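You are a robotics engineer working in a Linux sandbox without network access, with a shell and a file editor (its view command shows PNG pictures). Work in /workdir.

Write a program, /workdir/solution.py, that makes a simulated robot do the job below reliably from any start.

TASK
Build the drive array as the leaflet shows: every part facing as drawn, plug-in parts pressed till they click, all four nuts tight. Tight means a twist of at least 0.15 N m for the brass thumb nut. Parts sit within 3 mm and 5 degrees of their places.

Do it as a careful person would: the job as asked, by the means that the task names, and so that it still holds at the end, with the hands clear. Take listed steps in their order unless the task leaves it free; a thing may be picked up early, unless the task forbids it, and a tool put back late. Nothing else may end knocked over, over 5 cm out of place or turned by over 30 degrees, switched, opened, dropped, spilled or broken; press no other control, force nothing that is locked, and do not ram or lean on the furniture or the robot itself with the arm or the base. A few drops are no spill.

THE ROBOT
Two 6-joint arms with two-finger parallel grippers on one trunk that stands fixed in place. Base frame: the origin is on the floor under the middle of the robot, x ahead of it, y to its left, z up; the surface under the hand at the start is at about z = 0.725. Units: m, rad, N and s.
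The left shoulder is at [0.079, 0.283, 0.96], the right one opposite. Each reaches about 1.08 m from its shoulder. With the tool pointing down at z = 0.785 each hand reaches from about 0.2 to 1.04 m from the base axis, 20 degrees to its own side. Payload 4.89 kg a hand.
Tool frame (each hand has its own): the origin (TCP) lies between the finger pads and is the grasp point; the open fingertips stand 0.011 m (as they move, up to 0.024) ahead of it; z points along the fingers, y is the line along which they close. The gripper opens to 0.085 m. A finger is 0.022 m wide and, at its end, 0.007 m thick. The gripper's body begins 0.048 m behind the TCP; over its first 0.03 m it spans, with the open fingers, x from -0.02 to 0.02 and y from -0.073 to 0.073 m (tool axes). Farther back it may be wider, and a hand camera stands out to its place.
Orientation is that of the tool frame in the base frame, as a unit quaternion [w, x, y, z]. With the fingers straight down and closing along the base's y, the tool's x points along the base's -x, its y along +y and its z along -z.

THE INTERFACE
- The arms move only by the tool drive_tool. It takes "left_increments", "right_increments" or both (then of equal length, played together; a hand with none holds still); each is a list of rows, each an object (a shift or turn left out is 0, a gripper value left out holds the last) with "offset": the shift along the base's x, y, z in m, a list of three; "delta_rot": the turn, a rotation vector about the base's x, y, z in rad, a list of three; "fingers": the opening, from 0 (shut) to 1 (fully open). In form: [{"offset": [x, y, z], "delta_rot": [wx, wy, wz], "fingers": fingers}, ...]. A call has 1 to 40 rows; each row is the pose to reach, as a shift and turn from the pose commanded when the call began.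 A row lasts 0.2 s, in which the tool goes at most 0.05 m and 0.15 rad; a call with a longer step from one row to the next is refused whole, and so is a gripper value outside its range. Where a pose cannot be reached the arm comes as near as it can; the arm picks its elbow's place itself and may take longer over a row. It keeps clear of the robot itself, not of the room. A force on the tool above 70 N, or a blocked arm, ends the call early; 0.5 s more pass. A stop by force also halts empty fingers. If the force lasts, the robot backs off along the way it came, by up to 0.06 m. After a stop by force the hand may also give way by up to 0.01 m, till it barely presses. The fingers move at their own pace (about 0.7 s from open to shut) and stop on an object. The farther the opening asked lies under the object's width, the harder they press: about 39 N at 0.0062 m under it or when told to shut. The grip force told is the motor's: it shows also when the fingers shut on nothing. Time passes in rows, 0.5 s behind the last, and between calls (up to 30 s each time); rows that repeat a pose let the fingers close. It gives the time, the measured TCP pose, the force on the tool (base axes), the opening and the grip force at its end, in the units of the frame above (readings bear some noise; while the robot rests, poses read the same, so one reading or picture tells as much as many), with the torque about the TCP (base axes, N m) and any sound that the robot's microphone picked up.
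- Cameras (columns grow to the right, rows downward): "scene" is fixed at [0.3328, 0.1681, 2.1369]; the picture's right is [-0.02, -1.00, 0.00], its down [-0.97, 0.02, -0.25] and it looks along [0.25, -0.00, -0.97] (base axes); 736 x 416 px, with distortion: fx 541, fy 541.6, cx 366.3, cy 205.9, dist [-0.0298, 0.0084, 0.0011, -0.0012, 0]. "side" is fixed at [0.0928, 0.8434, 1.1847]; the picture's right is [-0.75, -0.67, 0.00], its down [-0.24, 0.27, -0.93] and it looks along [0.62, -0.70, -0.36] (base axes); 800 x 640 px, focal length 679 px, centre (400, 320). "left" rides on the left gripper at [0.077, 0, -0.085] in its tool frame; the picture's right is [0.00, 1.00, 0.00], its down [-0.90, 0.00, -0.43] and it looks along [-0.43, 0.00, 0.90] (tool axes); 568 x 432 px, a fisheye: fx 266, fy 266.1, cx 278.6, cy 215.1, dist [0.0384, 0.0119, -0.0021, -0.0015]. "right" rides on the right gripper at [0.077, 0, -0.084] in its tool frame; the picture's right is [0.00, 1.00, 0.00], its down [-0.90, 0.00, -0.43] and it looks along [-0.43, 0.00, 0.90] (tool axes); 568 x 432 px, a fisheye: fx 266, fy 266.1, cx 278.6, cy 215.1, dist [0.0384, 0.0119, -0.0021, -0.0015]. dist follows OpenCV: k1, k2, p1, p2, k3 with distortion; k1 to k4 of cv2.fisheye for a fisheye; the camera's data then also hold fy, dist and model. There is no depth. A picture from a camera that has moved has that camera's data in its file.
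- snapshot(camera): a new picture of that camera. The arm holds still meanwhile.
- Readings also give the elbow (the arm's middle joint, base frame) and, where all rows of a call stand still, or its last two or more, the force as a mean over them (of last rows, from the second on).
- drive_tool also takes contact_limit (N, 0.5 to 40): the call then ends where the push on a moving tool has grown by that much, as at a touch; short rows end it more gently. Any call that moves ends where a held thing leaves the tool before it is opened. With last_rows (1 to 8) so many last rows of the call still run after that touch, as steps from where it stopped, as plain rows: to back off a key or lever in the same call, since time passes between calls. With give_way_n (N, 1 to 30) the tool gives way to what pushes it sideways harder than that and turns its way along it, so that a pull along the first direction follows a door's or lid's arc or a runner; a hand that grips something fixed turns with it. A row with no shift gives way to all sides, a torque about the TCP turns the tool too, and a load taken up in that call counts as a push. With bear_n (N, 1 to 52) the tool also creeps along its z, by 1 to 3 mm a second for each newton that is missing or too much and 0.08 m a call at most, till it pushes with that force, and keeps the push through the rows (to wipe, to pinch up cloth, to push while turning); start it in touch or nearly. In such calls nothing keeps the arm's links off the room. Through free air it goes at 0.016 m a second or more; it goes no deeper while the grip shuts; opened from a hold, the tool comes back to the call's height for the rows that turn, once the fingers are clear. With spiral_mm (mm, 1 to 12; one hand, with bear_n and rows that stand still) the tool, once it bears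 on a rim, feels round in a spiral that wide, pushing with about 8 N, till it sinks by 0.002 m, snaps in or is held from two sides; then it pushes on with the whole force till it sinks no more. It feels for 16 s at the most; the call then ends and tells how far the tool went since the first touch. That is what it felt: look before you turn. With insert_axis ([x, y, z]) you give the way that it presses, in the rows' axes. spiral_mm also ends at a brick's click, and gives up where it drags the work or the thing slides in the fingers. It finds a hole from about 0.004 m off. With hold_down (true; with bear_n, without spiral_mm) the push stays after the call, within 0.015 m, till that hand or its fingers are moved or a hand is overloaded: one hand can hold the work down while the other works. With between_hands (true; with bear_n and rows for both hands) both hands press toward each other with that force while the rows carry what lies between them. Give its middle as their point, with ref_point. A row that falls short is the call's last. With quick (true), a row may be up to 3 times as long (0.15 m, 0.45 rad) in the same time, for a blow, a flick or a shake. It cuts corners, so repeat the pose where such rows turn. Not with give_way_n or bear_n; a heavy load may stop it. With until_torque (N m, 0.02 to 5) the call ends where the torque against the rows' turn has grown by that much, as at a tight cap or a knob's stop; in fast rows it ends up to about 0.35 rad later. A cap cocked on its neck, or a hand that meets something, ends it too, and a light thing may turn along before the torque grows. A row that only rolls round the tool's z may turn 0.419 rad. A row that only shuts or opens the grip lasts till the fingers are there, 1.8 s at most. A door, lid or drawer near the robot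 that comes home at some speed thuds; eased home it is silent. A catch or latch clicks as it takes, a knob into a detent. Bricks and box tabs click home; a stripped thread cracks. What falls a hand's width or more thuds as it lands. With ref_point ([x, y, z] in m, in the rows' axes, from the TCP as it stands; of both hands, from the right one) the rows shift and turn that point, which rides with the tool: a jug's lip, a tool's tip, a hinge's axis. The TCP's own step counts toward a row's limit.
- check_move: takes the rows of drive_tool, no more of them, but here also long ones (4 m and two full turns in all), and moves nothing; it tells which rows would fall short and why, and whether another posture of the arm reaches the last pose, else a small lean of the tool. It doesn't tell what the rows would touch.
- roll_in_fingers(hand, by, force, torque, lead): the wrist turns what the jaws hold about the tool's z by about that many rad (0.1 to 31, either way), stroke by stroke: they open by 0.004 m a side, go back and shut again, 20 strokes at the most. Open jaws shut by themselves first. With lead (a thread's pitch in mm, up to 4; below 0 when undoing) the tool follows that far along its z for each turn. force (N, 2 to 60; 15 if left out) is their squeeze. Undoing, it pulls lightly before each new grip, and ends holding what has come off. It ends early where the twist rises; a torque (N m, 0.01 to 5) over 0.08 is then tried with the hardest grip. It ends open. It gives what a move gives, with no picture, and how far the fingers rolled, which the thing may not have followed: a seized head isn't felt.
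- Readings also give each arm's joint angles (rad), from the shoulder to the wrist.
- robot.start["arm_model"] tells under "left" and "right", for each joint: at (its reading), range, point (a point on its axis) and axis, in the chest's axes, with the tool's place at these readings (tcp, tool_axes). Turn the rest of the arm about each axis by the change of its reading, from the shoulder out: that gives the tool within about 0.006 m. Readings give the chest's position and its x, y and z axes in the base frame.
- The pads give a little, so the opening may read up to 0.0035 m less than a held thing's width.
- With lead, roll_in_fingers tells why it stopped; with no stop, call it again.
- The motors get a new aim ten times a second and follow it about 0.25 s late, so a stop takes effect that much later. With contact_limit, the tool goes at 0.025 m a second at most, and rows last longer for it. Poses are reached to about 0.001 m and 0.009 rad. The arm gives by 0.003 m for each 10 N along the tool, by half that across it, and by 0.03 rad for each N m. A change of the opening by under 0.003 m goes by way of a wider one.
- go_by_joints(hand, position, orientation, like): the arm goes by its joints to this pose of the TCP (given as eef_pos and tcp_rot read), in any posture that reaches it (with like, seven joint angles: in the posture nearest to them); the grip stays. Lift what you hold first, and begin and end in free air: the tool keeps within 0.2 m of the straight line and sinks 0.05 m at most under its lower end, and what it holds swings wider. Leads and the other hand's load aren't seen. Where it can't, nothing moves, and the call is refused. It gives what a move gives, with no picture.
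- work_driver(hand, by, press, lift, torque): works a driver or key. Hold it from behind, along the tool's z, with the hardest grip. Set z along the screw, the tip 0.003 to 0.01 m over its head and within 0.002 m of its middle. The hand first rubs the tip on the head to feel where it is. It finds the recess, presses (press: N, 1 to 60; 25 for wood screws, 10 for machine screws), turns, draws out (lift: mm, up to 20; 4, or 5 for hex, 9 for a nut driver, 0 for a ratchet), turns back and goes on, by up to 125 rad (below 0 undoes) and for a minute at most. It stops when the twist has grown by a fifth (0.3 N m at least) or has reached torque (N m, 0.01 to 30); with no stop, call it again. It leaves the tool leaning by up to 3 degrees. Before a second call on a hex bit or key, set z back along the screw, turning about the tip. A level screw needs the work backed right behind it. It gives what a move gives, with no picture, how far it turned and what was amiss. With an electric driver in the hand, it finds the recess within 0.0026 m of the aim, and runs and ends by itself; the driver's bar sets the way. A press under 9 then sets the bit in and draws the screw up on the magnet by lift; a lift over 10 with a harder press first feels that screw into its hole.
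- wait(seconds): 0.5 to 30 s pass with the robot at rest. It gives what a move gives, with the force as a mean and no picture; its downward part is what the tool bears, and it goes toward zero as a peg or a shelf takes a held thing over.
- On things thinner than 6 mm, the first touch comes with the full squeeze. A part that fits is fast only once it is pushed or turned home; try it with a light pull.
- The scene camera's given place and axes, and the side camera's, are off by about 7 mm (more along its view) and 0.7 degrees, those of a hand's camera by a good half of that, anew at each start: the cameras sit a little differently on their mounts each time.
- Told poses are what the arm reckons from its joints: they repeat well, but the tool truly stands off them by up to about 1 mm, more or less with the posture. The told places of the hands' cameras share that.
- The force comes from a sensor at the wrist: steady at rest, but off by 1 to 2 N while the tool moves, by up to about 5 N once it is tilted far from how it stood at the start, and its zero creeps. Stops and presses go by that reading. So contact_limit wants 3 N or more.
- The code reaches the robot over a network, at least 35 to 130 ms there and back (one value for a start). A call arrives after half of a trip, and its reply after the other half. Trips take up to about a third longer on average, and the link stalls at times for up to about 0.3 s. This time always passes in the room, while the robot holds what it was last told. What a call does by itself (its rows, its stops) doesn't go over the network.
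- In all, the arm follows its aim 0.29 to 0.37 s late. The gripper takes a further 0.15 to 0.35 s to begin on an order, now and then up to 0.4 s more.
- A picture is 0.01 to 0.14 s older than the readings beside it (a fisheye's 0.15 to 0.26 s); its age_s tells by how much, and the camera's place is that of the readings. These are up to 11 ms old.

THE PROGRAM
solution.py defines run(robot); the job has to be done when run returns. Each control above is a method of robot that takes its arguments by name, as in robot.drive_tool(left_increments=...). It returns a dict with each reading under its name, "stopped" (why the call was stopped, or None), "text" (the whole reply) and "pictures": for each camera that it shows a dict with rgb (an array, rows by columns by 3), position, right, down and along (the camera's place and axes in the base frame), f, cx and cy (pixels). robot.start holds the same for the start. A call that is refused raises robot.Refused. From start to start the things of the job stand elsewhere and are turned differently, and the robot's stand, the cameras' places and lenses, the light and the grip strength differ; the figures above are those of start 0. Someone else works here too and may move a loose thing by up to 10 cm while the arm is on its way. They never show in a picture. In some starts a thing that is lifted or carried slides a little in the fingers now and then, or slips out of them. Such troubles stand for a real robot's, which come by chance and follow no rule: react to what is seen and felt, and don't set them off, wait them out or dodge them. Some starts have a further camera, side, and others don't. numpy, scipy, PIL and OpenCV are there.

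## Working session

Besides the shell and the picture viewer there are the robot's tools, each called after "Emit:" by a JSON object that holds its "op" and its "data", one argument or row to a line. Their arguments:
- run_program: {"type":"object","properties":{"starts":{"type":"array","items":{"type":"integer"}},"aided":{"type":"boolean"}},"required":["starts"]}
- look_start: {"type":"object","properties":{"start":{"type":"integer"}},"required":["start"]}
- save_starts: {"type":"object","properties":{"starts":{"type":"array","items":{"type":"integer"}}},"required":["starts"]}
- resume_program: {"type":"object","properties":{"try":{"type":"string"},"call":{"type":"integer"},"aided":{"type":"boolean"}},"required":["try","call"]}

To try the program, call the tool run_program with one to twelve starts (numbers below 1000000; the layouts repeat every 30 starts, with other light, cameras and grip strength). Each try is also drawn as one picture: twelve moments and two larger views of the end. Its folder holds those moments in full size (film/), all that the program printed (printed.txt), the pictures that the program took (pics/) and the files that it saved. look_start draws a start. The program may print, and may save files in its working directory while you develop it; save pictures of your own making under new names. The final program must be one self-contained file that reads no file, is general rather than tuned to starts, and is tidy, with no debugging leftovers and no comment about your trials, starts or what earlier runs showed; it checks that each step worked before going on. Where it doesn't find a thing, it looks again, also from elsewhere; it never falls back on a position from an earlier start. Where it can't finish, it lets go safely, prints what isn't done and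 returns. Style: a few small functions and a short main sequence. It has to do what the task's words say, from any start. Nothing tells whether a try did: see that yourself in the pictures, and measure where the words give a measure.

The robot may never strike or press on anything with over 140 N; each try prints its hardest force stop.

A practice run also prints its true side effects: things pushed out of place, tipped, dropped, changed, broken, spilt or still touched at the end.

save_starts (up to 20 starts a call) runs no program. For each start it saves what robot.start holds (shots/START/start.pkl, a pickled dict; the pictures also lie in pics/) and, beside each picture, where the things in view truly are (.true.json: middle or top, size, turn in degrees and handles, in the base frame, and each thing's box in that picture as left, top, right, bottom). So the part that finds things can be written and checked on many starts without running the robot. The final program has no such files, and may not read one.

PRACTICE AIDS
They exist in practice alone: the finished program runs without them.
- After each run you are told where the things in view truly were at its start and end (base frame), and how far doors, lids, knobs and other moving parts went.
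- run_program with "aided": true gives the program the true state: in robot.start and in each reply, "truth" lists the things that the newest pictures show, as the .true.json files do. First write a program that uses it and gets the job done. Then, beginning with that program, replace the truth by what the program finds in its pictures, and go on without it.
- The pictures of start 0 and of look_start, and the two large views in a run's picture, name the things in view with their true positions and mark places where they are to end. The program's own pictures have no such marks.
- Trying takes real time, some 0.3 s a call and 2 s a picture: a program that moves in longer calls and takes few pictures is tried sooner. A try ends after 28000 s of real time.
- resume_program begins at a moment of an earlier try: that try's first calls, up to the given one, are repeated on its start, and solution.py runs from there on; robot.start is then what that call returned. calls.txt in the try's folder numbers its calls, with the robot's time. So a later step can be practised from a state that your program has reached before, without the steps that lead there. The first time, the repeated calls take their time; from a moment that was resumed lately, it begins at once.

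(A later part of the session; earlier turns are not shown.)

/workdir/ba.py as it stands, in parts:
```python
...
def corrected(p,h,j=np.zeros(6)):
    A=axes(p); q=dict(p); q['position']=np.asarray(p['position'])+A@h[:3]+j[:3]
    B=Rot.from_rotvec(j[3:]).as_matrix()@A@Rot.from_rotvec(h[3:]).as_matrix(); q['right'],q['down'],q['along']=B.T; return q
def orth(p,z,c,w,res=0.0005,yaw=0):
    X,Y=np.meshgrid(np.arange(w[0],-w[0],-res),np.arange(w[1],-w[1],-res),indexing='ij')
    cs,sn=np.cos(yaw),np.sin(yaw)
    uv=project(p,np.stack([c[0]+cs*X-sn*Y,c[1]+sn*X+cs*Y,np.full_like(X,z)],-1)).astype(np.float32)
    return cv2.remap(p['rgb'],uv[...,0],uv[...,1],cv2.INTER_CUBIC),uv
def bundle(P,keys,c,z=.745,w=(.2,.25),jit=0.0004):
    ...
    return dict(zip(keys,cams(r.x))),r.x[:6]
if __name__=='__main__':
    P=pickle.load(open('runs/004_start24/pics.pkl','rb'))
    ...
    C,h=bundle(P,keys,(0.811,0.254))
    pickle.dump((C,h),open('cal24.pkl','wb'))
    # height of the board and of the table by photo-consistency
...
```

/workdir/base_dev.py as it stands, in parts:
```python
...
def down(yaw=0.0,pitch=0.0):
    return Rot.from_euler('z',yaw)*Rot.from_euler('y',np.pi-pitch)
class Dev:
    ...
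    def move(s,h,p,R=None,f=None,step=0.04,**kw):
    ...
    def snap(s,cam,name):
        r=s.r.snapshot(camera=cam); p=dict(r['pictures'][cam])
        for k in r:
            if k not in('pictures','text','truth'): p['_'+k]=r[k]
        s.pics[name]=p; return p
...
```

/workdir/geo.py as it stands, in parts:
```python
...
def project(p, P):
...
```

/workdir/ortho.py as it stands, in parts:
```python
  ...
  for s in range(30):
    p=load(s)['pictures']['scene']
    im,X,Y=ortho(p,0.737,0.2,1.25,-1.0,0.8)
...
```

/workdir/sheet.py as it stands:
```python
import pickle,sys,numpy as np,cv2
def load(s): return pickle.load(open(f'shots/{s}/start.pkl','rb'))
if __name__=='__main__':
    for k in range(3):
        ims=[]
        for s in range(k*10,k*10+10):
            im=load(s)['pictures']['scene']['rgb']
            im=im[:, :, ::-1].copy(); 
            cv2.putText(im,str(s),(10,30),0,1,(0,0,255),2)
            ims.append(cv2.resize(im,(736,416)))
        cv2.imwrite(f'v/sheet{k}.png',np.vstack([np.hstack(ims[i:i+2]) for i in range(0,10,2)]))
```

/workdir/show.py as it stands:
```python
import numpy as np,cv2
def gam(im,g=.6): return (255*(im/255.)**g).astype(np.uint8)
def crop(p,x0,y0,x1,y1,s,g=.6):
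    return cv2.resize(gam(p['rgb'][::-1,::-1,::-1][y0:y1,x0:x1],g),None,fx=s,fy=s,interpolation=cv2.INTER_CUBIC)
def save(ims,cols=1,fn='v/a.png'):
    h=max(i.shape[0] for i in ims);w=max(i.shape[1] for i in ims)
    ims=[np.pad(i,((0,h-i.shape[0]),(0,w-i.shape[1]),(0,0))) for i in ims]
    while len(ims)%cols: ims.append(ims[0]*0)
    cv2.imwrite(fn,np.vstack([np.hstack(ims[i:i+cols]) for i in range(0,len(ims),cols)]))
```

View /workdir/v/a.png

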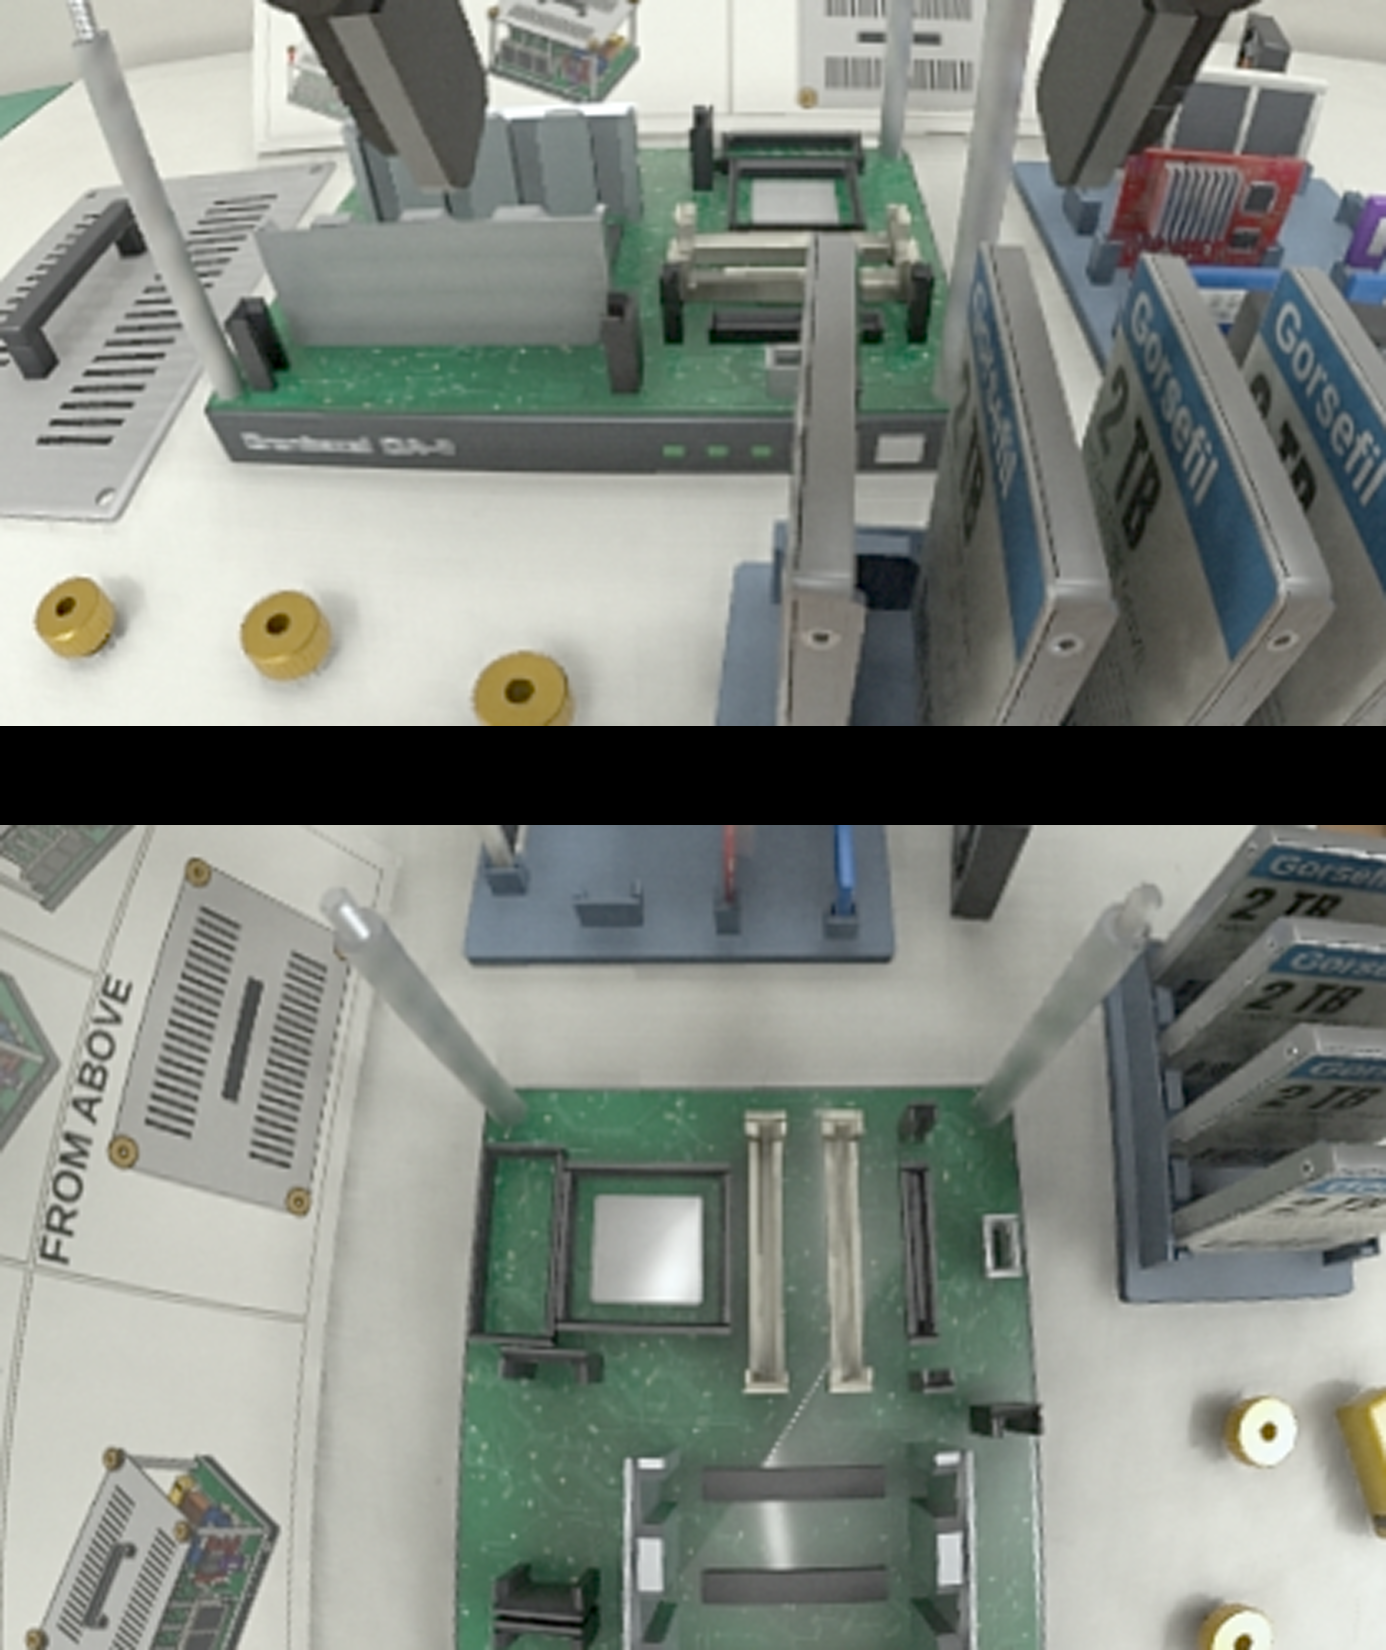

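```bash
cd /workdir; cat > sweep.py <<'E'
import pickle
from show import *
from ba import *
def valid(uv):
    u,v=uv[...,0],uv[...,1]
    return (((v>3)&(v<255)&(np.hypot(u-279,v-215)<280))|((v<390)&(v>3)&(abs(u-279)<75)))
def stack(C,z,c,w,res,yaw=0):
    I=[]
    for p in C.values():
        im,uv=orth(p,z,c,w,res,yaw); im=im.astype(np.float32); im[~valid(uv)]=np.nan; I.append(im)
    return np.array(I)
def grid(im,w,res,step=.01):
    im=np.ascontiguousarray(im)
    for x in np.arange(-.2,.2,step):
        r=int(round((w[0]-x)/res)); cv2.line(im,(0,r),(8,r),(0,0,255)); cv2.putText(im,f'{x*1000:.0f}',(9,r+4),0,.35,(0,0,255))
        c=int(round((w[1]-x)/res)); cv2.line(im,(c,0),(c,8),(0,0,255)); cv2.putText(im,f'{x*1000:.0f}',(c-10,18),0,.35,(0,0,255))
        for y in np.arange(-.2,.2,step):
            cv2.circle(im,(int(round((w[1]-y)/res)),r),0,(0,0,255))
    return im
if __name__=='__main__':
    C,h=pickle.load(open('cal24.pkl','rb'))
    C={k:p for k,p in C.items() if k not in('b22','b23','b24','b21')}
    c=(0.813,0.2545); w=(.09,.125); res=.0004
    zs=np.arange(.744,.80,.001); S=[];M=[]
    for z in zs:
        I=stack(C,z,c,w,res); I=(I/255).clip(0,1)**.6
        m=np.nanmedian(I,0); d=np.minimum(np.abs(I-m).mean(-1),.08); S.append(cv2.GaussianBlur(np.nanmean(d,0),(0,0),2.0)); M.append((m*255).astype(np.uint8))
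    pickle.dump((zs,np.array(S),np.array(M)),open('sweep.pkl','wb'))
E
time python3 sweep.py 2>/dev/null; python3 -c "
from sweep import *
zs,S,M=pickle.load(open('sweep.pkl','rb'))
k=S.argmin(0); im=np.take_along_axis(M,k[None,...,None],0)[0]
w=(.09,.125)
a=cv2.resize(im[...,::-1],None,fx=2,fy=2,interpolation=cv2.INTER_CUBIC); b=cv2.resize(cv2.applyColorMap((k*255/56).astype(np.uint8),cv2.COLORMAP_TURBO),None,fx=2,fy=2)
save([grid(a,w,.0002),grid(b,w,.0002)])"
```

```text
real	1m24.632s
user	1m10.508s
sys	0m7.245s
```

View /workdir/v/a.png

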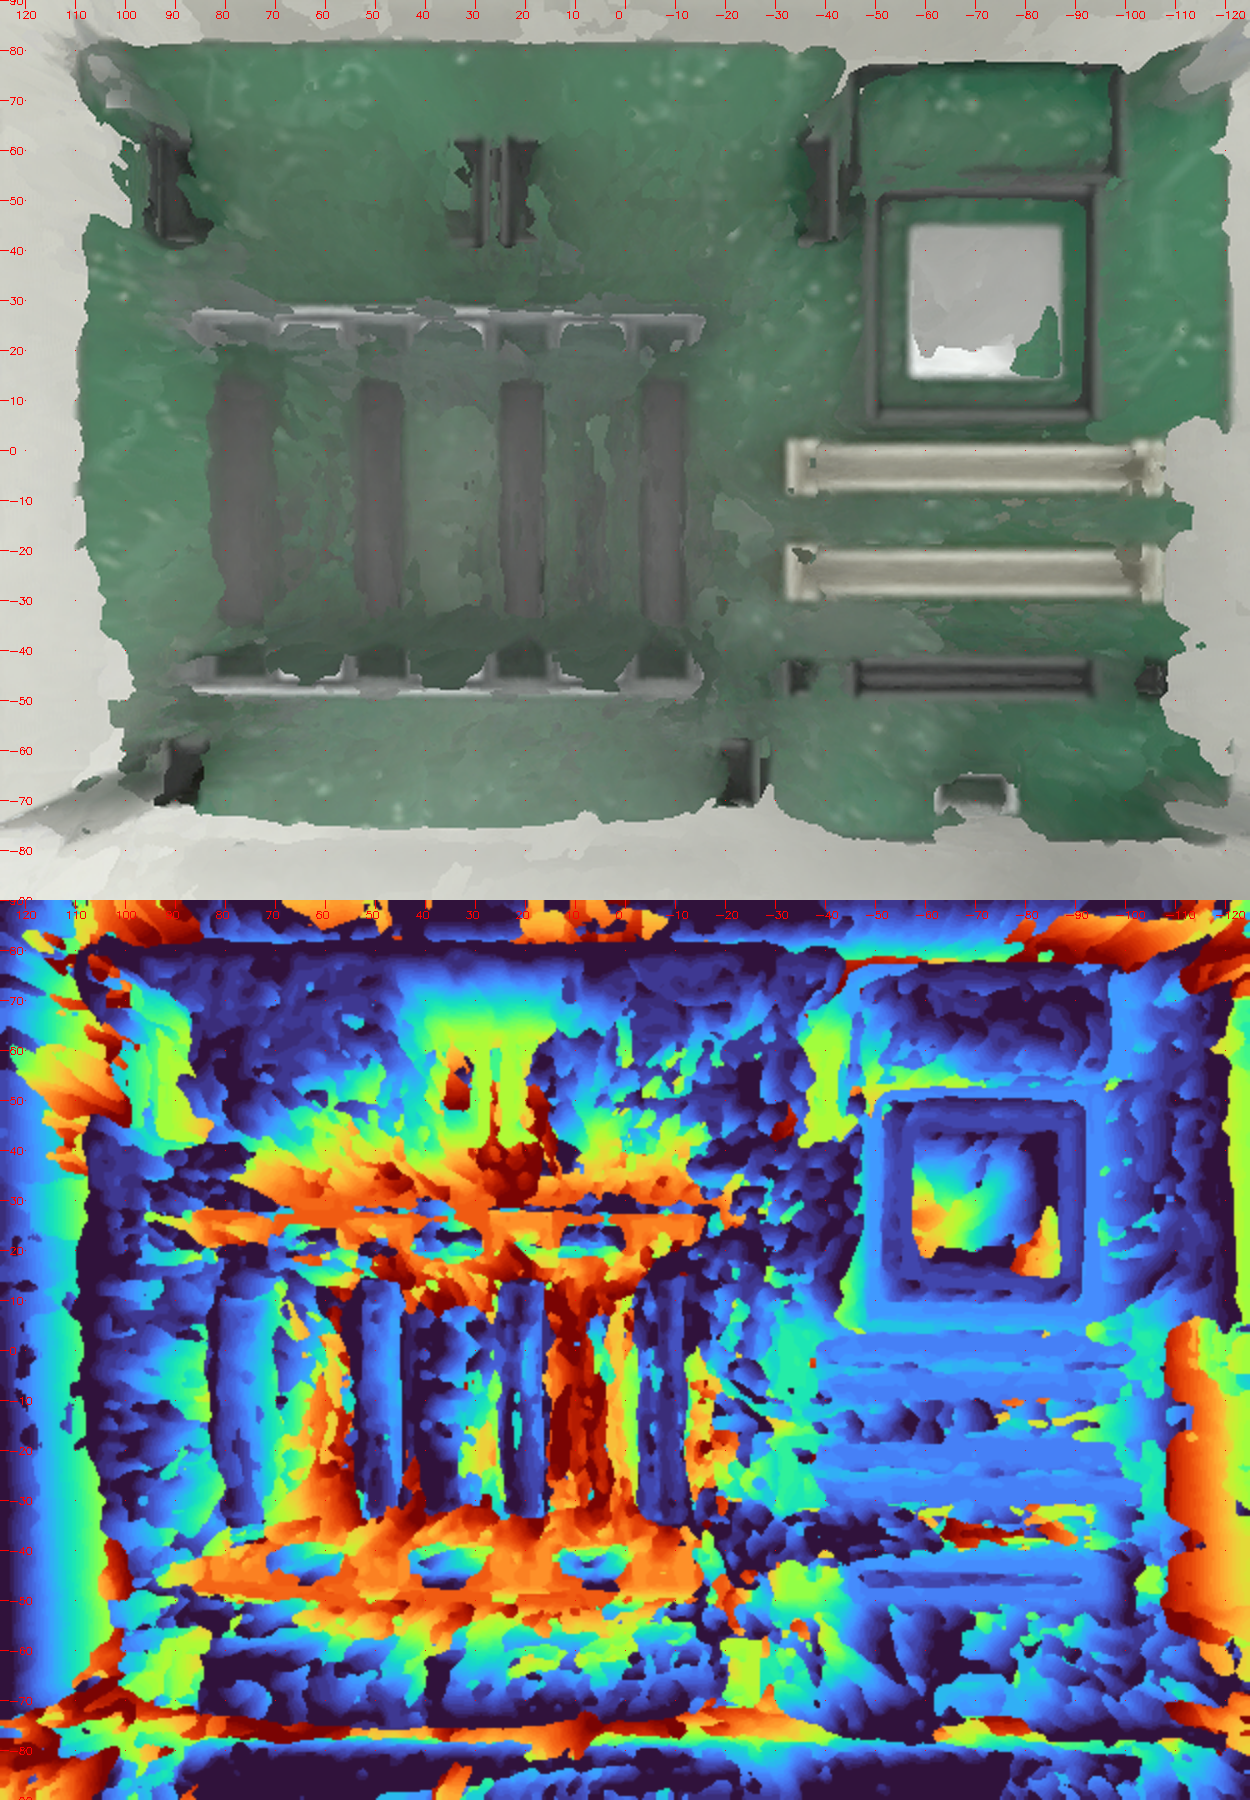

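```bash
cd /workdir; cat > m1.py <<'E'
from sweep import *
import warnings; warnings.simplefilter('ignore')
def best(C,c0,xy,w,zs,res=.00025,yaw=0,n=12):
    cs,sn=np.cos(yaw),np.sin(yaw)
    c=np.array(c0)+[cs*xy[0]-sn*xy[1],sn*xy[0]+cs*xy[1]]
    keys=sorted(C,key=lambda k:np.linalg.norm(C[k]['position'][:2]-c)+(not valid(project(C[k],np.r_[c,np.mean(zs)]))))[:n]
    S=[]
    for z in zs:
        I=stack({k:C[k] for k in keys},z,c,w,res,yaw); I=(I/255).clip(0,1)**.55
        m=np.nanmean(I,0); g=np.nan_to_num(m.mean(-1)); S.append((np.abs(cv2.Laplacian(cv2.GaussianBlur(g,(0,0),1.2),-1))**2).mean())
    z=zs[int(np.argmax(S))]
    I=stack({k:C[k] for k in keys},z,c,w,res/2,yaw); m=np.nan_to_num(np.nanmean((I/255).clip(0,1)**.55,0)); m=(m-m.min())/(m.max()-m.min())
    im=np.ascontiguousarray((m*255).astype(np.uint8)[...,::-1]); r=res/2
    for x in range(-200,200,5):
        a=int(round((w[0]+xy[0]-x/1000)/r)); cv2.line(im,(0,a),(6,a),(0,0,255)); cv2.putText(im,str(x),(7,a+4),0,.35,(0,0,255))
        b=int(round((w[1]+xy[1]-x/1000)/r)); cv2.line(im,(b,0),(b,6),(0,0,255)); cv2.putText(im,str(x),(b-10,16),0,.35,(0,0,255))
    cv2.putText(im,f'z={z:.4f}',(30,im.shape[0]-5),0,.5,(0,255,255))
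    return im
if __name__=='__main__':
    C,h=pickle.load(open('cal24.pkl','rb')); c0=(.815,.249); A=np.arange; w=(.016,.016)
    L=[((.05,.096),A(.77,.785,.0005)),((.05,.032),A(.77,.785,.0005)),((.05,-.032),A(.77,.785,.0005)),((.064,-.09),A(.752,.762,.0005)),((.064,-.045),A(.752,.762,.0005)),
    ((-.066,.094),A(.77,.785,.0005)),((-.066,-.02),A(.77,.785,.0005)),((-.07,-.064),A(.752,.765,.0005)),((-.048,-.03),A(.768,.785,.0005)),((-.048,-.1),A(.768,.785,.0005)),
    ((-.016,-.03),A(.762,.775,.0005)),((-.016,-.1),A(.762,.775,.0005)),((-.045,.04),A(.783,.795,.0005)),((.022,.04),A(.783,.795,.0005)),((.01,-.05),A(.752,.762,.0005)),
    ((.071,.106),A(.86,.88,.0005)),((.071,-.106),A(.86,.88,.0005)),((-.071,.106),A(.86,.88,.0005)),((-.071,-.106),A(.86,.88,.0005)),((.04,-.08),A(.745,.751,.0005)),
    ((.075,.11),A(.742,.751,.0005)),((.075,-.11),A(.742,.751,.0005)),((-.075,.11),A(.742,.751,.0005)),((-.075,-.11),A(.742,.751,.0005)),((.01,.026),A(.745,.755,.0005))]
    save([best(C,c0,xy,w,zs) for xy,zs in L],5)
E
time python3 m1.py
```

```text
real	0m16.301s
user	0m12.332s
sys	0m0.283s
```

View /workdir/v/a.png

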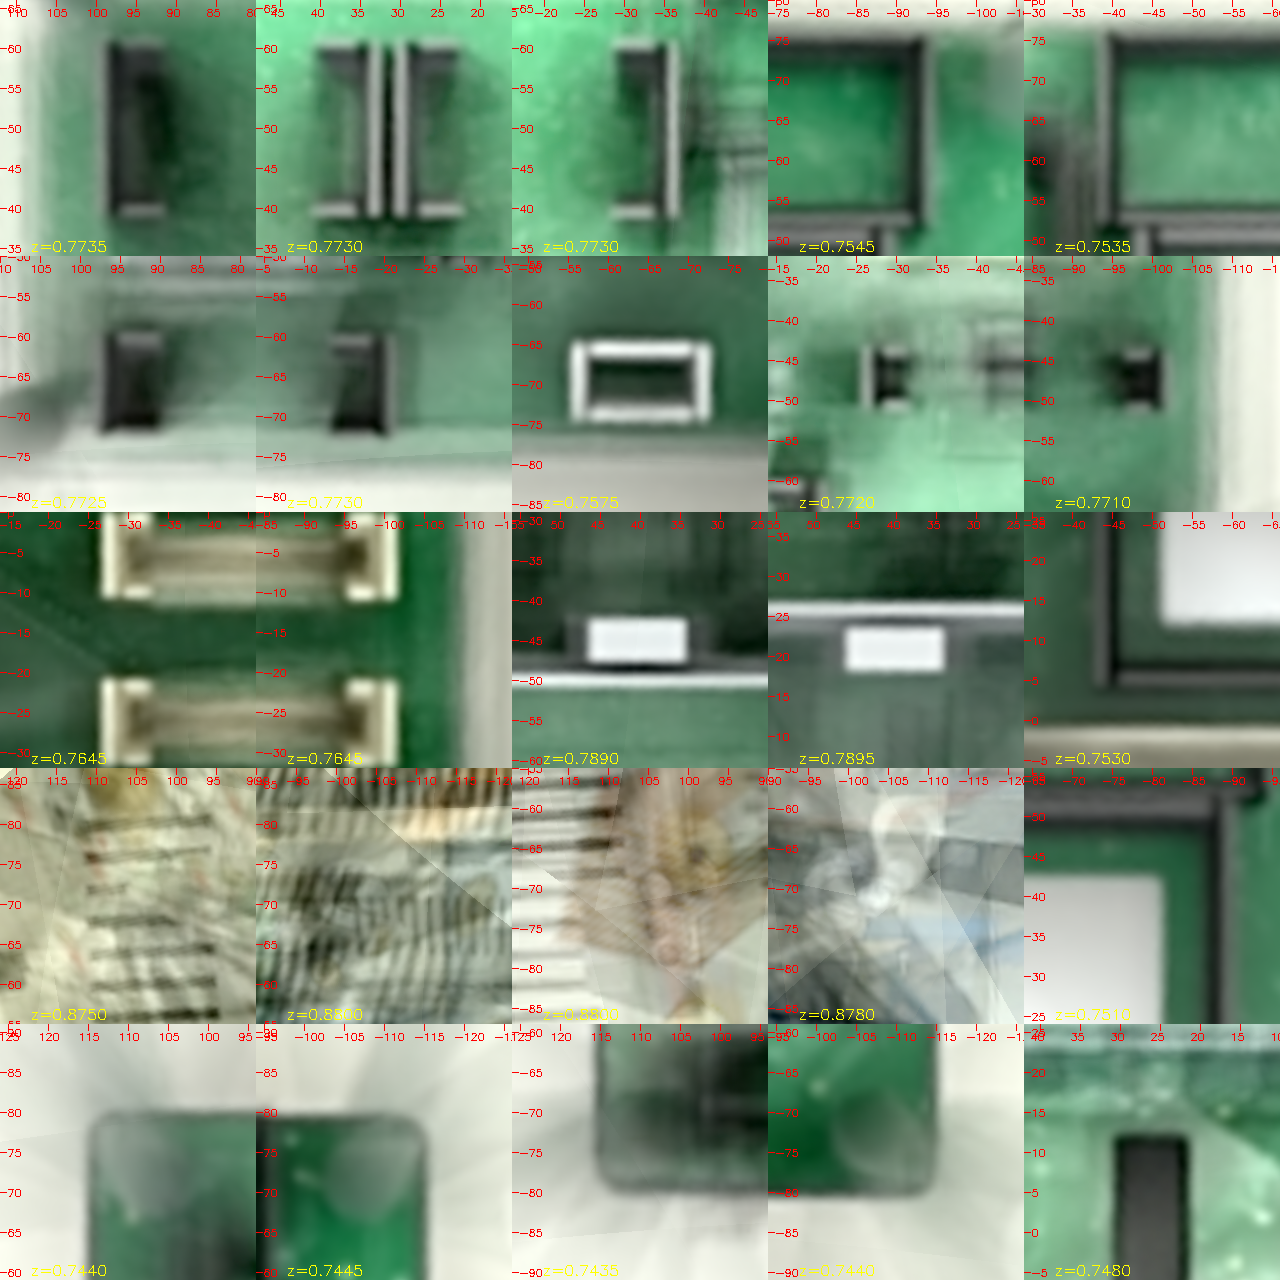

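```bash
cd /workdir; cat > lf.py <<'E'
from ortho import *
from show import *
import json
B={0:(.814,.148),1:(.828,.104),2:(.817,.026),3:(.826,.161),4:(.714,-.507),5:(.932,.088),6:(.875,.082),7:(.833,.154),8:(.817,.192),9:(.821,.047),10:(.831,.106),11:(.825,.202),12:(.815,.156),13:(.809,.102),14:(.815,.142),15:(.806,.243),16:(.882,.046),17:(.806,.154),18:(.815,.147),19:(.883,.053),20:(.818,.21),21:(.822,.147),22:(.803,.045),23:(.812,.195),24:(.811,.254),25:(.829,.15),26:(.808,.149),27:(.816,.161),28:(.916,.104),29:(.828,.029)}
if __name__=='__main__':
  ims=[]
  for s in range(30):
    p=load(s)['pictures']['scene']; a=np.radians(-45 if s==4 else 0); R=np.array([[np.cos(a),-np.sin(a),0],[np.sin(a),np.cos(a),0],[0,0,1]])
    u,v=np.meshgrid(np.arange(.3,-.3,-.002),np.arange(.33,-.03,-.002))
    X=(np.array([.11,0,0])+u[...,None]*[0,1,0]+v[...,None]*np.array([.527,0,.85]))@R.T+[*B[s],.73]
    uv=project(p,X).astype(np.float32); im=cv2.remap(p['rgb'],uv[...,0],uv[...,1],cv2.INTER_CUBIC)[...,::-1].copy()
    cv2.rectangle(im,(45,15),(255,165),(0,0,255)); cv2.putText(im,str(s),(5,20),0,.6,(0,0,255),2); ims.append(im)
  save(ims,5)
E
python3 lf.py
```

```text
(no output)
```

View /workdir/v/a.png

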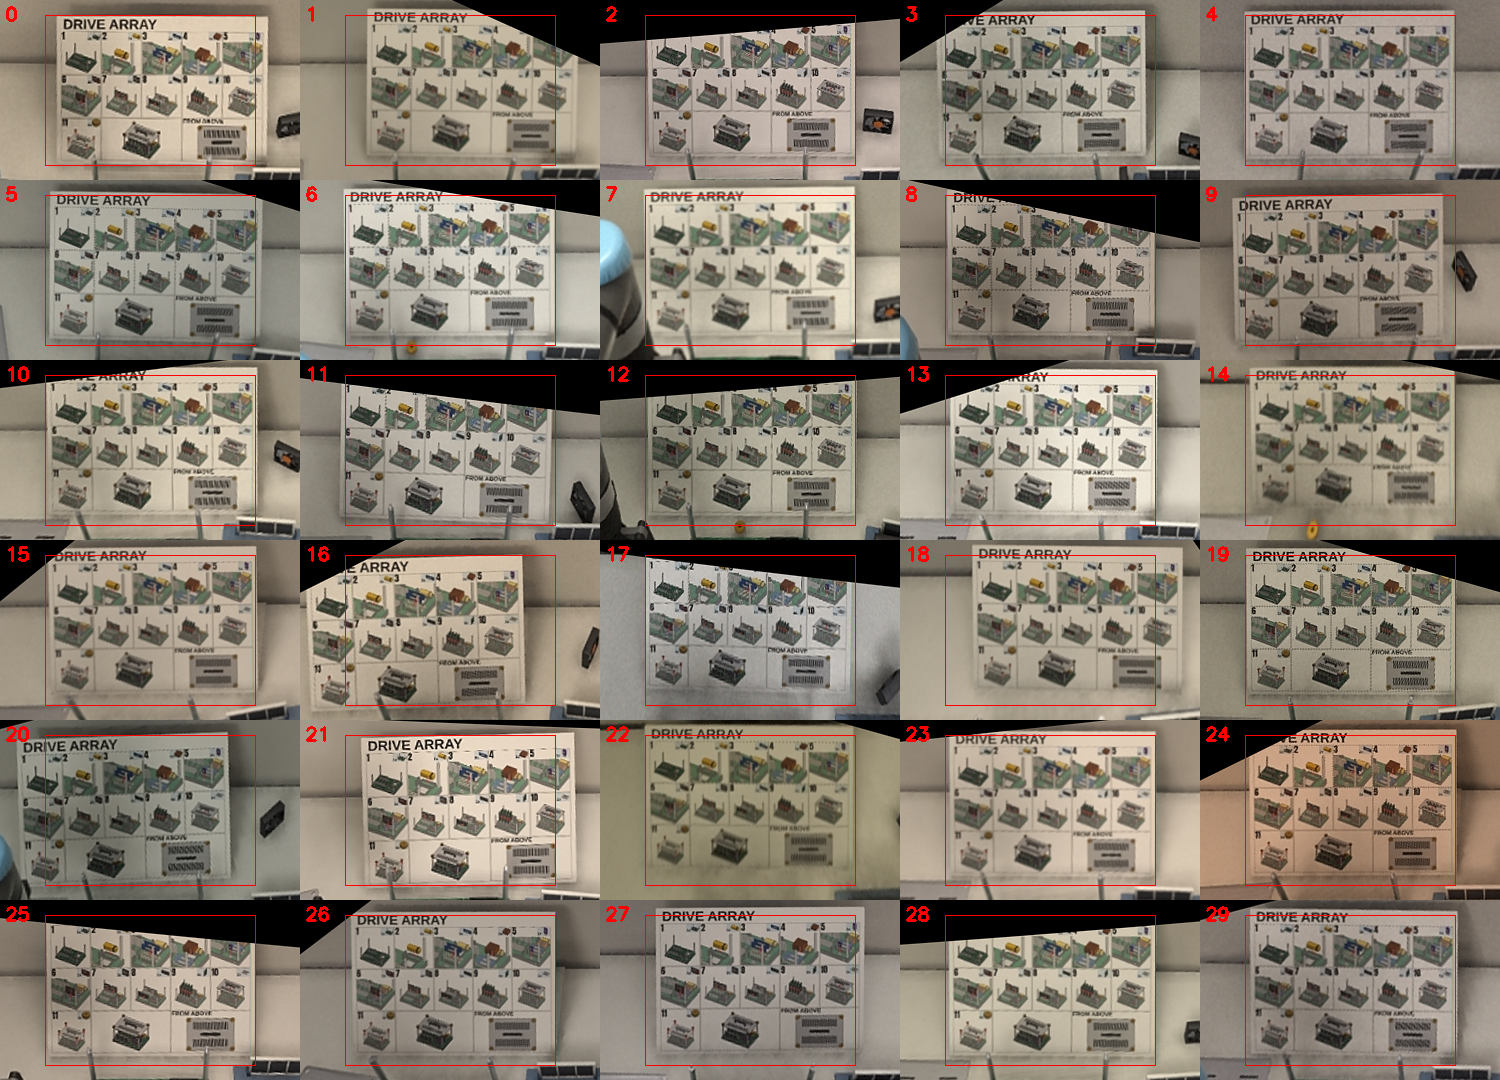

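```bash
cd /workdir; cat base_dev.py > solution.py; cat >> solution.py <<'E'
def run(robot):
    D=Dev(robot)
    D.move('left',[0.55,0.4,1.05])
    def view(h,c,yaw,z,name,pitch=0,f=1):
        R=down(np.radians(yaw),np.radians(pitch))
        D.move(h,np.array([c[0],c[1],z]),R,f=f)
        D.snap(h,name)
    T=np.array([0.84,-0.205]); K=np.array([0.70,-0.145]); k=0
    for yaw,offs in [(0,[(-.0,0,.87),(.06,.03,.85),(.06,-.05,.85),(-.02,-.02,.95)]),(-90,[(-.02,.02,.86),(.03,-.05,.85),(-.04,-.08,.85)]),(-150,[(-.0,-.02,.86),(-.06,-.04,.87)]),(-60,[(0,-.03,.88)]),(90,[(-.02,.0,.86),(.03,.05,.85),(-.03,.05,.87)]),(165,[(-.02,-.02,.86),(-.07,0,.87)])]:
        for o in offs:
            view('right',T+o[:2],yaw,o[2],f't{k}'); k+=1
    k=0
    for yaw,offs in [(165,[(-.06,0),(0,0)]),(90,[(0,0),(0,.08)]),(0,[(.06,.03),(.06,-.04),(-.02,0)]),(-90,[(0,0),(0,-.08)])]:
        for o in offs:
            view('right',K+o,yaw,0.88,f'k{k}'); k+=1
    view('right',[.66,-.3],-90,0.85,'fan0'); view('right',[.66,-.3],0,0.85,'fan1'); view('right',[.62,-.3],90,0.85,'fan2')
    view('right',[.7,-.0],0,0.88,'bat0'); view('right',[.66,.02],0,0.82,'bat1'); view('right',[.66,.02],0,0.9,'bat2')
    D.move('right',[0.5,-0.3,1.05],down())
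    view('left',[.78,.37],0,0.88,'pl0'); view('left',[.85,.37],0,0.88,'pl1'); view('left',[.76,.4],90,0.88,'pl2'); view('left',[.76,.36],-90,0.88,'pl3'); view('left',[.72,.36],-160,0.88,'pl4'); view('left',[.72,.36],-60,0.95,'pl5')
    view('left',[.70,.15],0,0.9,'hs0');view('left',[.66,.15],0,0.82,'hs1')
    # the left gripper as the right camera sees it
    cam=np.array([0.077,0,-0.085])
    R=Rot.from_euler('z',np.pi/2)*down(0,np.radians(64.5))
    D.move('left',[0.55,0.12,1.05],down(np.radians(90)))
    D.move('right',np.array([0.55,-0.11,1.13])-R.apply(cam),R)
    for f in (1,.5,.2,0):
        D.move('left',[0.55,0.12,1.05],down(np.radians(90)),f=f); D.last=robot.wait(seconds=1); D.snap('right',f'g{f}')
    D.move('left',[0.55,0.12,1.05],down(np.radians(0))); D.snap('right','gside')
    D.move('left',[0.55,0.12,1.05],down(np.radians(-90))); D.snap('right','gback')
    D.save()
E
```

```text
(no output)
```

Emit:
{"op": "run_program", "data": {
  "starts": [9]
}}

```text
start 9: the program ran to its end; ended at 106 s after 96 calls; force stops 0; side effects: none; picture: runs/005_start9/film.png
truly, at the start (base frame, m): cooling fan middle [1.058, -0.219, 0.755], turned -166.0 degrees; cooling fan middle [0.638, -0.298, 0.755], turned -126.0 degrees; dust filter middle [0.9, -0.2, 0.761], turned -90.0 degrees; top plate middle [0.762, 0.369, 0.739], turned 2.0 degrees; backup battery middle [0.665, -0.014, 0.735], turned 100.0 degrees; memory module middle [0.784, -0.159, 0.748], turned -90.0 degrees; memory module middle [0.784, -0.241, 0.748], turned -90.0 degrees; copper heat sink middle [0.682, 0.15, 0.737], turned 103.0 degrees; boot stick middle [0.82, -0.242, 0.753], turned -90.0 degrees; controller card middle [0.818, -0.162, 0.76], turned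 -90.0 degrees; array drive middle [0.705, -0.105, 0.783], turned -91.0 degrees; array drive middle [0.704, -0.133, 0.783], turned -91.0 degrees; array drive middle [0.704, -0.161, 0.783], turned -91.0 degrees; array drive middle [0.703, -0.189, 0.783], turned -91.0 degrees; brass thumb nut middle [0.773, 0.201, 0.732], turned 64.0 degrees; brass thumb nut middle [0.696, 0.094, 0.732], turned 37.0 degrees
truly, at the end (base frame, m): cooling fan middle [1.058, -0.219, 0.755], turned -166.0 degrees; cooling fan middle [0.638, -0.298, 0.755], turned -126.0 degrees; dust filter middle [0.9, -0.2, 0.761], turned -90.0 degrees; top plate middle [0.762, 0.369, 0.739], turned 2.0 degrees; backup battery middle [0.665, -0.014, 0.735], turned 100.0 degrees; memory module middle [0.784, -0.159, 0.748], turned -90.0 degrees; memory module middle [0.784, -0.241, 0.748], turned -90.0 degrees; copper heat sink middle [0.682, 0.15, 0.737], turned 103.0 degrees; boot stick middle [0.82, -0.242, 0.753], turned -90.0 degrees; controller card middle [0.818, -0.162, 0.76], turned -90.0 degrees; array drive middle [0.705, -0.105, 0.783], turned -91.0 degrees; array drive middle [0.704, -0.133, 0.783], turned -91.0 degrees; array drive middle [0.704, -0.161, 0.783], turned -91.0 degrees; array drive middle [0.703, -0.189, 0.783], turned -91.0 degrees; brass thumb nut middle [0.773, 0.201, 0.732], turned 64.0 degrees; brass thumb nut middle [0.696, 0.094, 0.732], turned 37.0 degrees
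1.15
move right [ 0.81  -0.155  0.87 ] -> [0.81, -0.1552, 0.8698] None [] 1.08
move right [ 0.82  -0.225  0.86 ] -> [0.8208, -0.2252, 0.8602] None [] 2.3
move right [ 0.77  -0.205  0.87 ] -> [0.7691, -0.2048, 0.87] None [] 0.94
move right [ 0.64  -0.145  0.88 ] -> [0.6403, -0.145, 0.8789] None [] 1.36
move right [ 0.7   -0.145  0.88 ] -> [0.7, -0.1449, 0.8802] None [] 1.08
move right [ 0.7   -0.145  0.88 ] -> [0.6999, -0.145, 0.8801] None [] 2.22
move right [ 0.7   -0.065  0.88 ] -> [0.6999, -0.0687, 0.8803] None [] 1.41
move right [ 0.76  -0.115  0.88 ] -> [0.7584, -0.111, 0.8803] None [] 2.95
move right [ 0.76  -0.185  0.88 ] -> [0.762, -0.185, 0.8794] None [] 1.2
move right [ 0.68  -0.145  0.88 ] -> [0.6798, -0.1451, 0.8802] None [] 1.26
move right [ 0.7   -0.145  0.88 ] -> [0.7002, -0.1451, 0.8801] None [] 2.46
move right [ 0.7   -0.225  0.88 ] -> [0.6999, -0.2255, 0.8801] None [] 1.01
move right [ 0.66 -0.3   0.85] -> [0.6599, -0.2997, 0.8499] None [] 1.3
move right [ 0.66 -0.3   0.85] -> [0.6599, -0.2997, 0.8495] None [] 2.83
move right [ 0.62 -0.3   0.85] -> [0.6207, -0.2998, 0.8502] None [] 2.41
move right [ 0.7  -0.    0.88] -> [0.6997, 0.0003, 0.88] None [] 3.0
move right [0.66 0.02 0.82] -> [0.6597, 0.019, 0.8203] None [] 1.02
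move right [0.66 0.02 0.9 ] -> [0.6601, 0.0206, 0.9004] None [] 1.09
move right [ 0.5  -0.3   1.05] -> [0.4998, -0.3001, 1.0497] None [] 2.07
move left [0.78 0.37 0.88] -> [0.7802, 0.3704, 0.8804] None [] 2.9
move left [0.85 0.37 0.88] -> [0.8496, 0.3702, 0.8797] None [] 1.0
move left [0.76 0.4  0.88] -> [0.7603, 0.3992, 0.8797] None [] 3.25
move left [0.76 0.36 0.88] -> [0.76, 0.3809, 0.8802] None [] 2.34
move left [0.72 0.36 0.88] -> [0.7575, 0.3809, 0.88] None [] 0.74
move left [0.72 0.36 0.95] -> [0.7579, 0.3819, 0.8801] None [] 0.96
move left [0.7  0.15 0.9 ] -> [0.7574, 0.3819, 0.8798] None [] 1.08
move left [0.66 0.15 0.82] -> [0.7571, 0.3821, 0.8799] None [] 0.74
move left [0.55 0.12 1.05] -> [0.5495, 0.12, 1.0506] None [] 1.92
move right [ 5.5000e-01 -1.0000e-04  1.1629e+00] -> [0.5504, -0.0001, 1.1625] None [] 3.0
move left [0.55 0.12 1.05] -> [0.5507, 0.1204, 1.0502] None [] 0.76
move left [0.55 0.12 1.05] -> [0.5491, 0.1199, 1.0491] None [] 1.23
move left [0.55 0.12 1.05] -> [0.5504, 0.1201, 1.0504] None [] 1.55
move left [0.55 0.12 1.05] -> [0.5505, 0.12, 1.0504] None [] 1.34
move left [0.55 0.12 1.05] -> [0.5495, 0.1196, 1.0496] None [] 2.97
move left [0.55 0.12 1.05] -> [0.5494, 0.1198, 1.0499] None [] 3.98
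```

```bash
cd /workdir; cat > m2.py <<'E'
from m1 import *
P=pickle.load(open('runs/005_start9/pics.pkl','rb'))
keys=[k for k in P if k[0] in 'tk' or k[:3] in('fan','bat')]
C,h=bundle(P,[k for k in keys if k[0]=='t' or k in('k0','k1','k2','k5','k6','k7','k8')],(0.8,-0.15),z=.735,w=(.25,.25))
for k in P:
    if k not in C and (k in keys or k[0]=='g'): C[k]=corrected(P[k],h)
pickle.dump((C,h),open('cal9.pkl','wb'))
ims=[]
for k in ['g1','g0.5','g0','gside']:
    p=C[k]; res=.0004
    X,Z=np.meshgrid(np.arange(-.1,.1,res),np.arange(.17,-.04,-res))
    uv=project(p,np.stack([p['_left_eef_pos'][0]+X,X*0+p['_left_eef_pos'][1]-(.015 if k!='gside' else 0),p['_left_eef_pos'][2]+Z],-1)).astype(np.float32)
    im=gam(cv2.remap(p['rgb'],uv[...,0],uv[...,1],cv2.INTER_CUBIC)[...,::-1],.5).copy()
    for x in range(-100,200,10):
        a=int((.17-x/1000)/res); cv2.putText(im,str(x),(2,a+4),0,.35,(0,0,255)); b=int((.1+x/1000)/res); cv2.putText(im,str(x),(b-10,12),0,.33,(0,0,255))
        for y in range(-100,100,10): cv2.circle(im,(int((.1+y/1000)/res),a),0,(0,0,255))
    ims.append(im)
save(ims,2)
E
python3 m2.py
```

```text
1389 matches, median px 0.26340269969428437 hand-eye [ 4.36 -3.44  1.74  7.97  6.91 -7.04]
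jitter rms [0.54 0.48 0.32 0.8  0.99 1.01]Traceback (most recent call last):
  File "/workdir/m2.py", line 12, in <module>
    uv=project(p,np.stack([p['_left_eef_pos'][0]+X,X*0+p['_left_eef_pos'][1]-(.015 if k!='gside' else 0),p['_left_eef_pos'][2]+Z],-1)).astype(np.float32)
                           ~^^^^^^^^^^^^^^^^^
KeyError: '_left_eef_pos'
```

View /workdir/v/a.png

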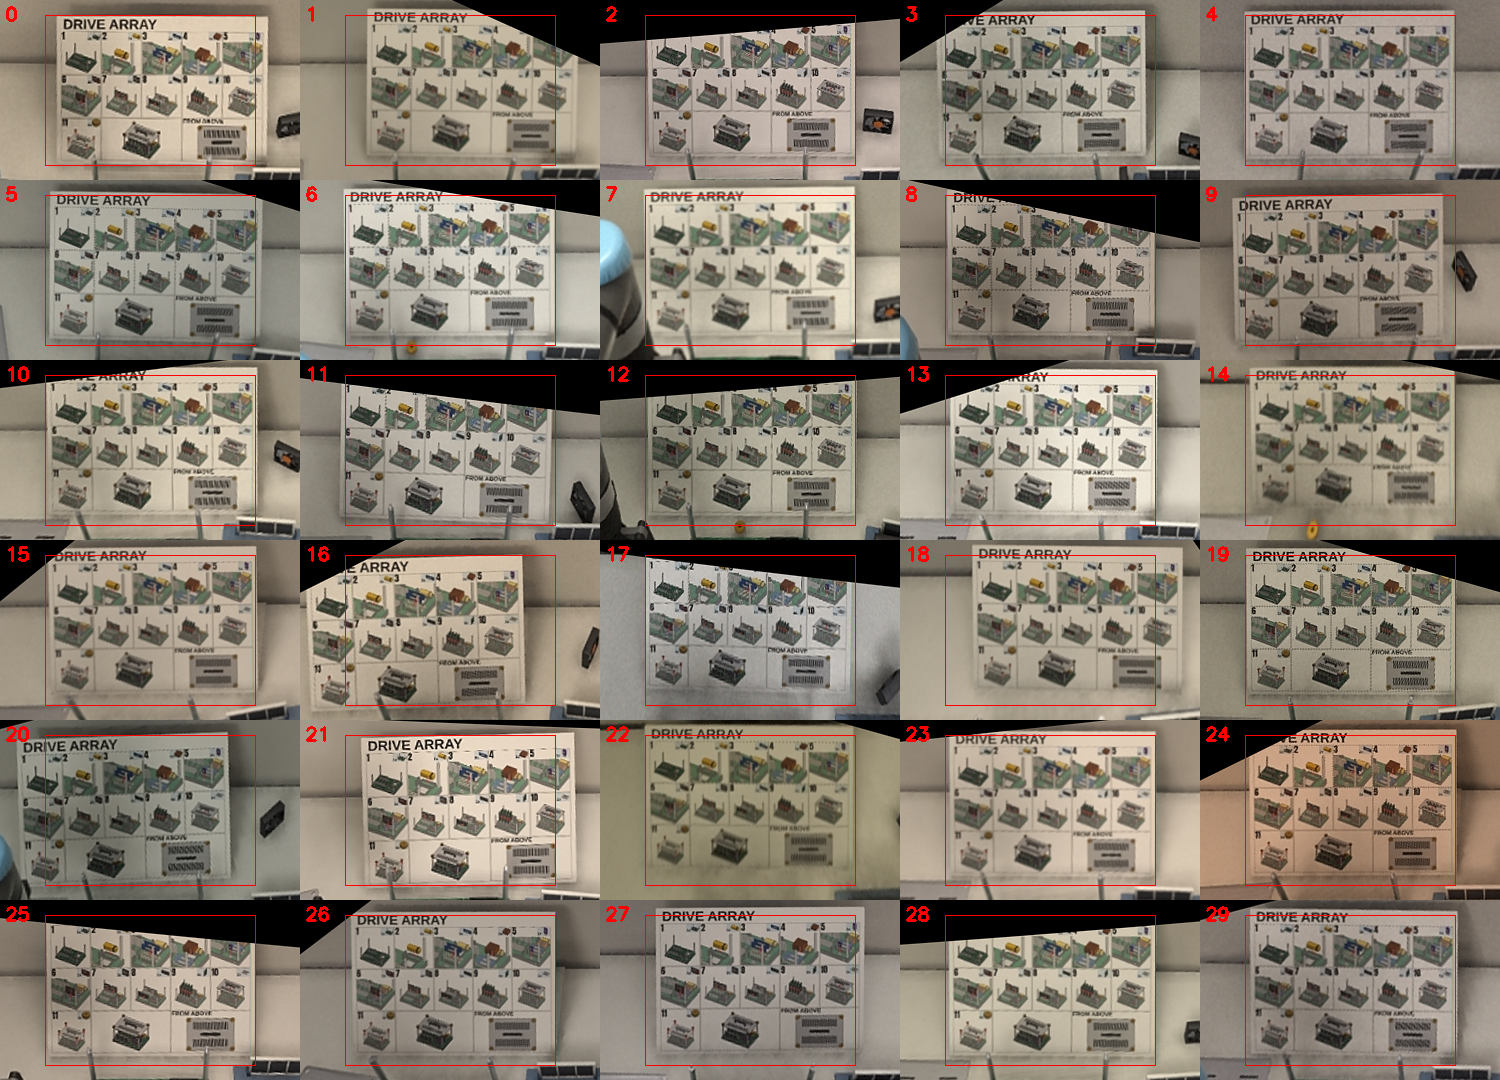

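```bash
cd /workdir; sed -i "s/^P=pickle.load.*/C,h=pickle.load(open('cal9.pkl','rb'))/; /^keys=/d; /^C,h=bundle/d; /^for k in P:/d; /if k not in C/d; /^pickle.dump/d; s/p=C\[k\]; res/p=dict(C[k],_left_eef_pos=[.55,.12,1.05]); res/" m2.py; python3 m2.py
```

```text
(no output)
```

View /workdir/v/a.png

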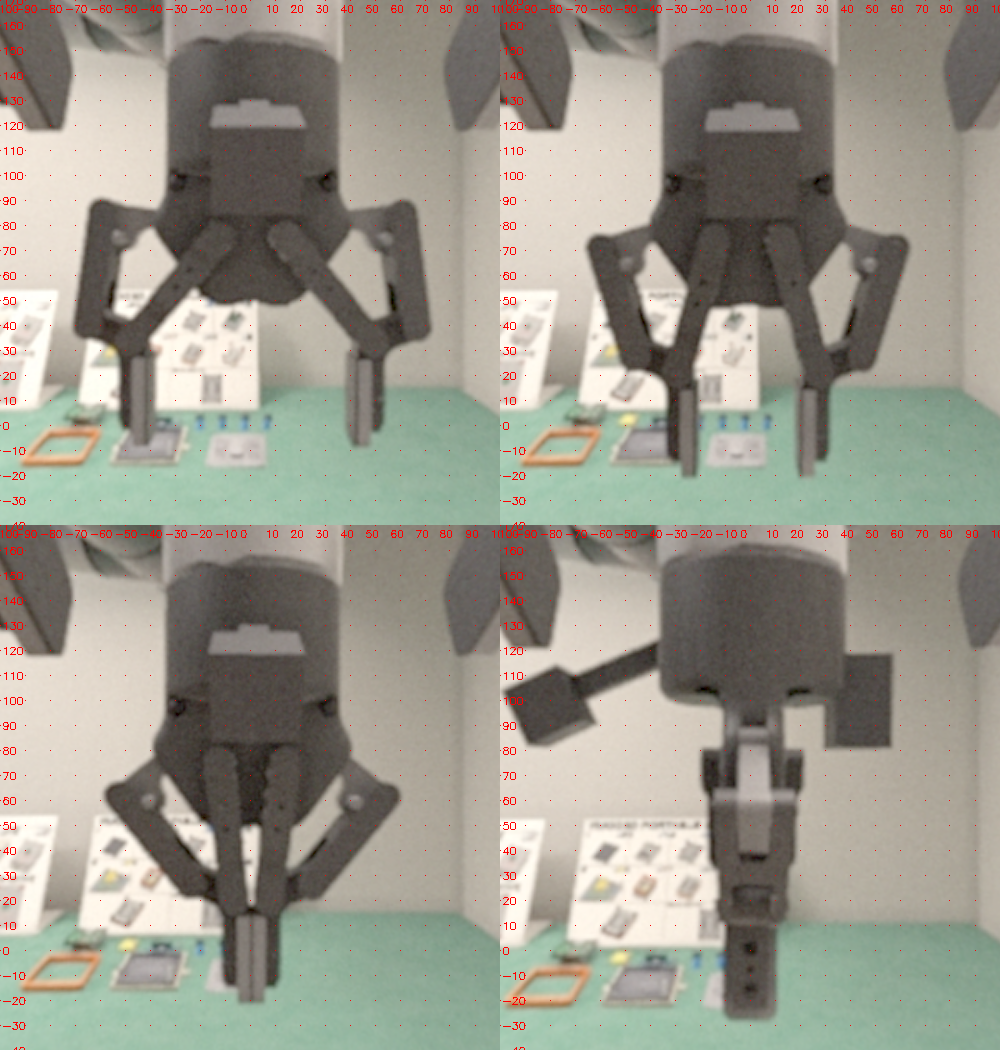

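```bash
cd /workdir; python3 -c "
import pickle
from show import *
C,h=pickle.load(open('cal9.pkl','rb')); P=pickle.load(open('runs/005_start9/pics.pkl','rb'))
save([crop(C['t0'],150,150,430,400,2.5),crop(C['t13'],150,150,430,400,2.5),crop(C['k1'],130,150,410,400,2.5),crop(C['k2'],130,150,410,400,2.5),crop(C['bat1'],130,150,410,400,2.5),crop(C['fan2'],130,150,410,400,2.5)],2)
"
```

```text
(no output)
```

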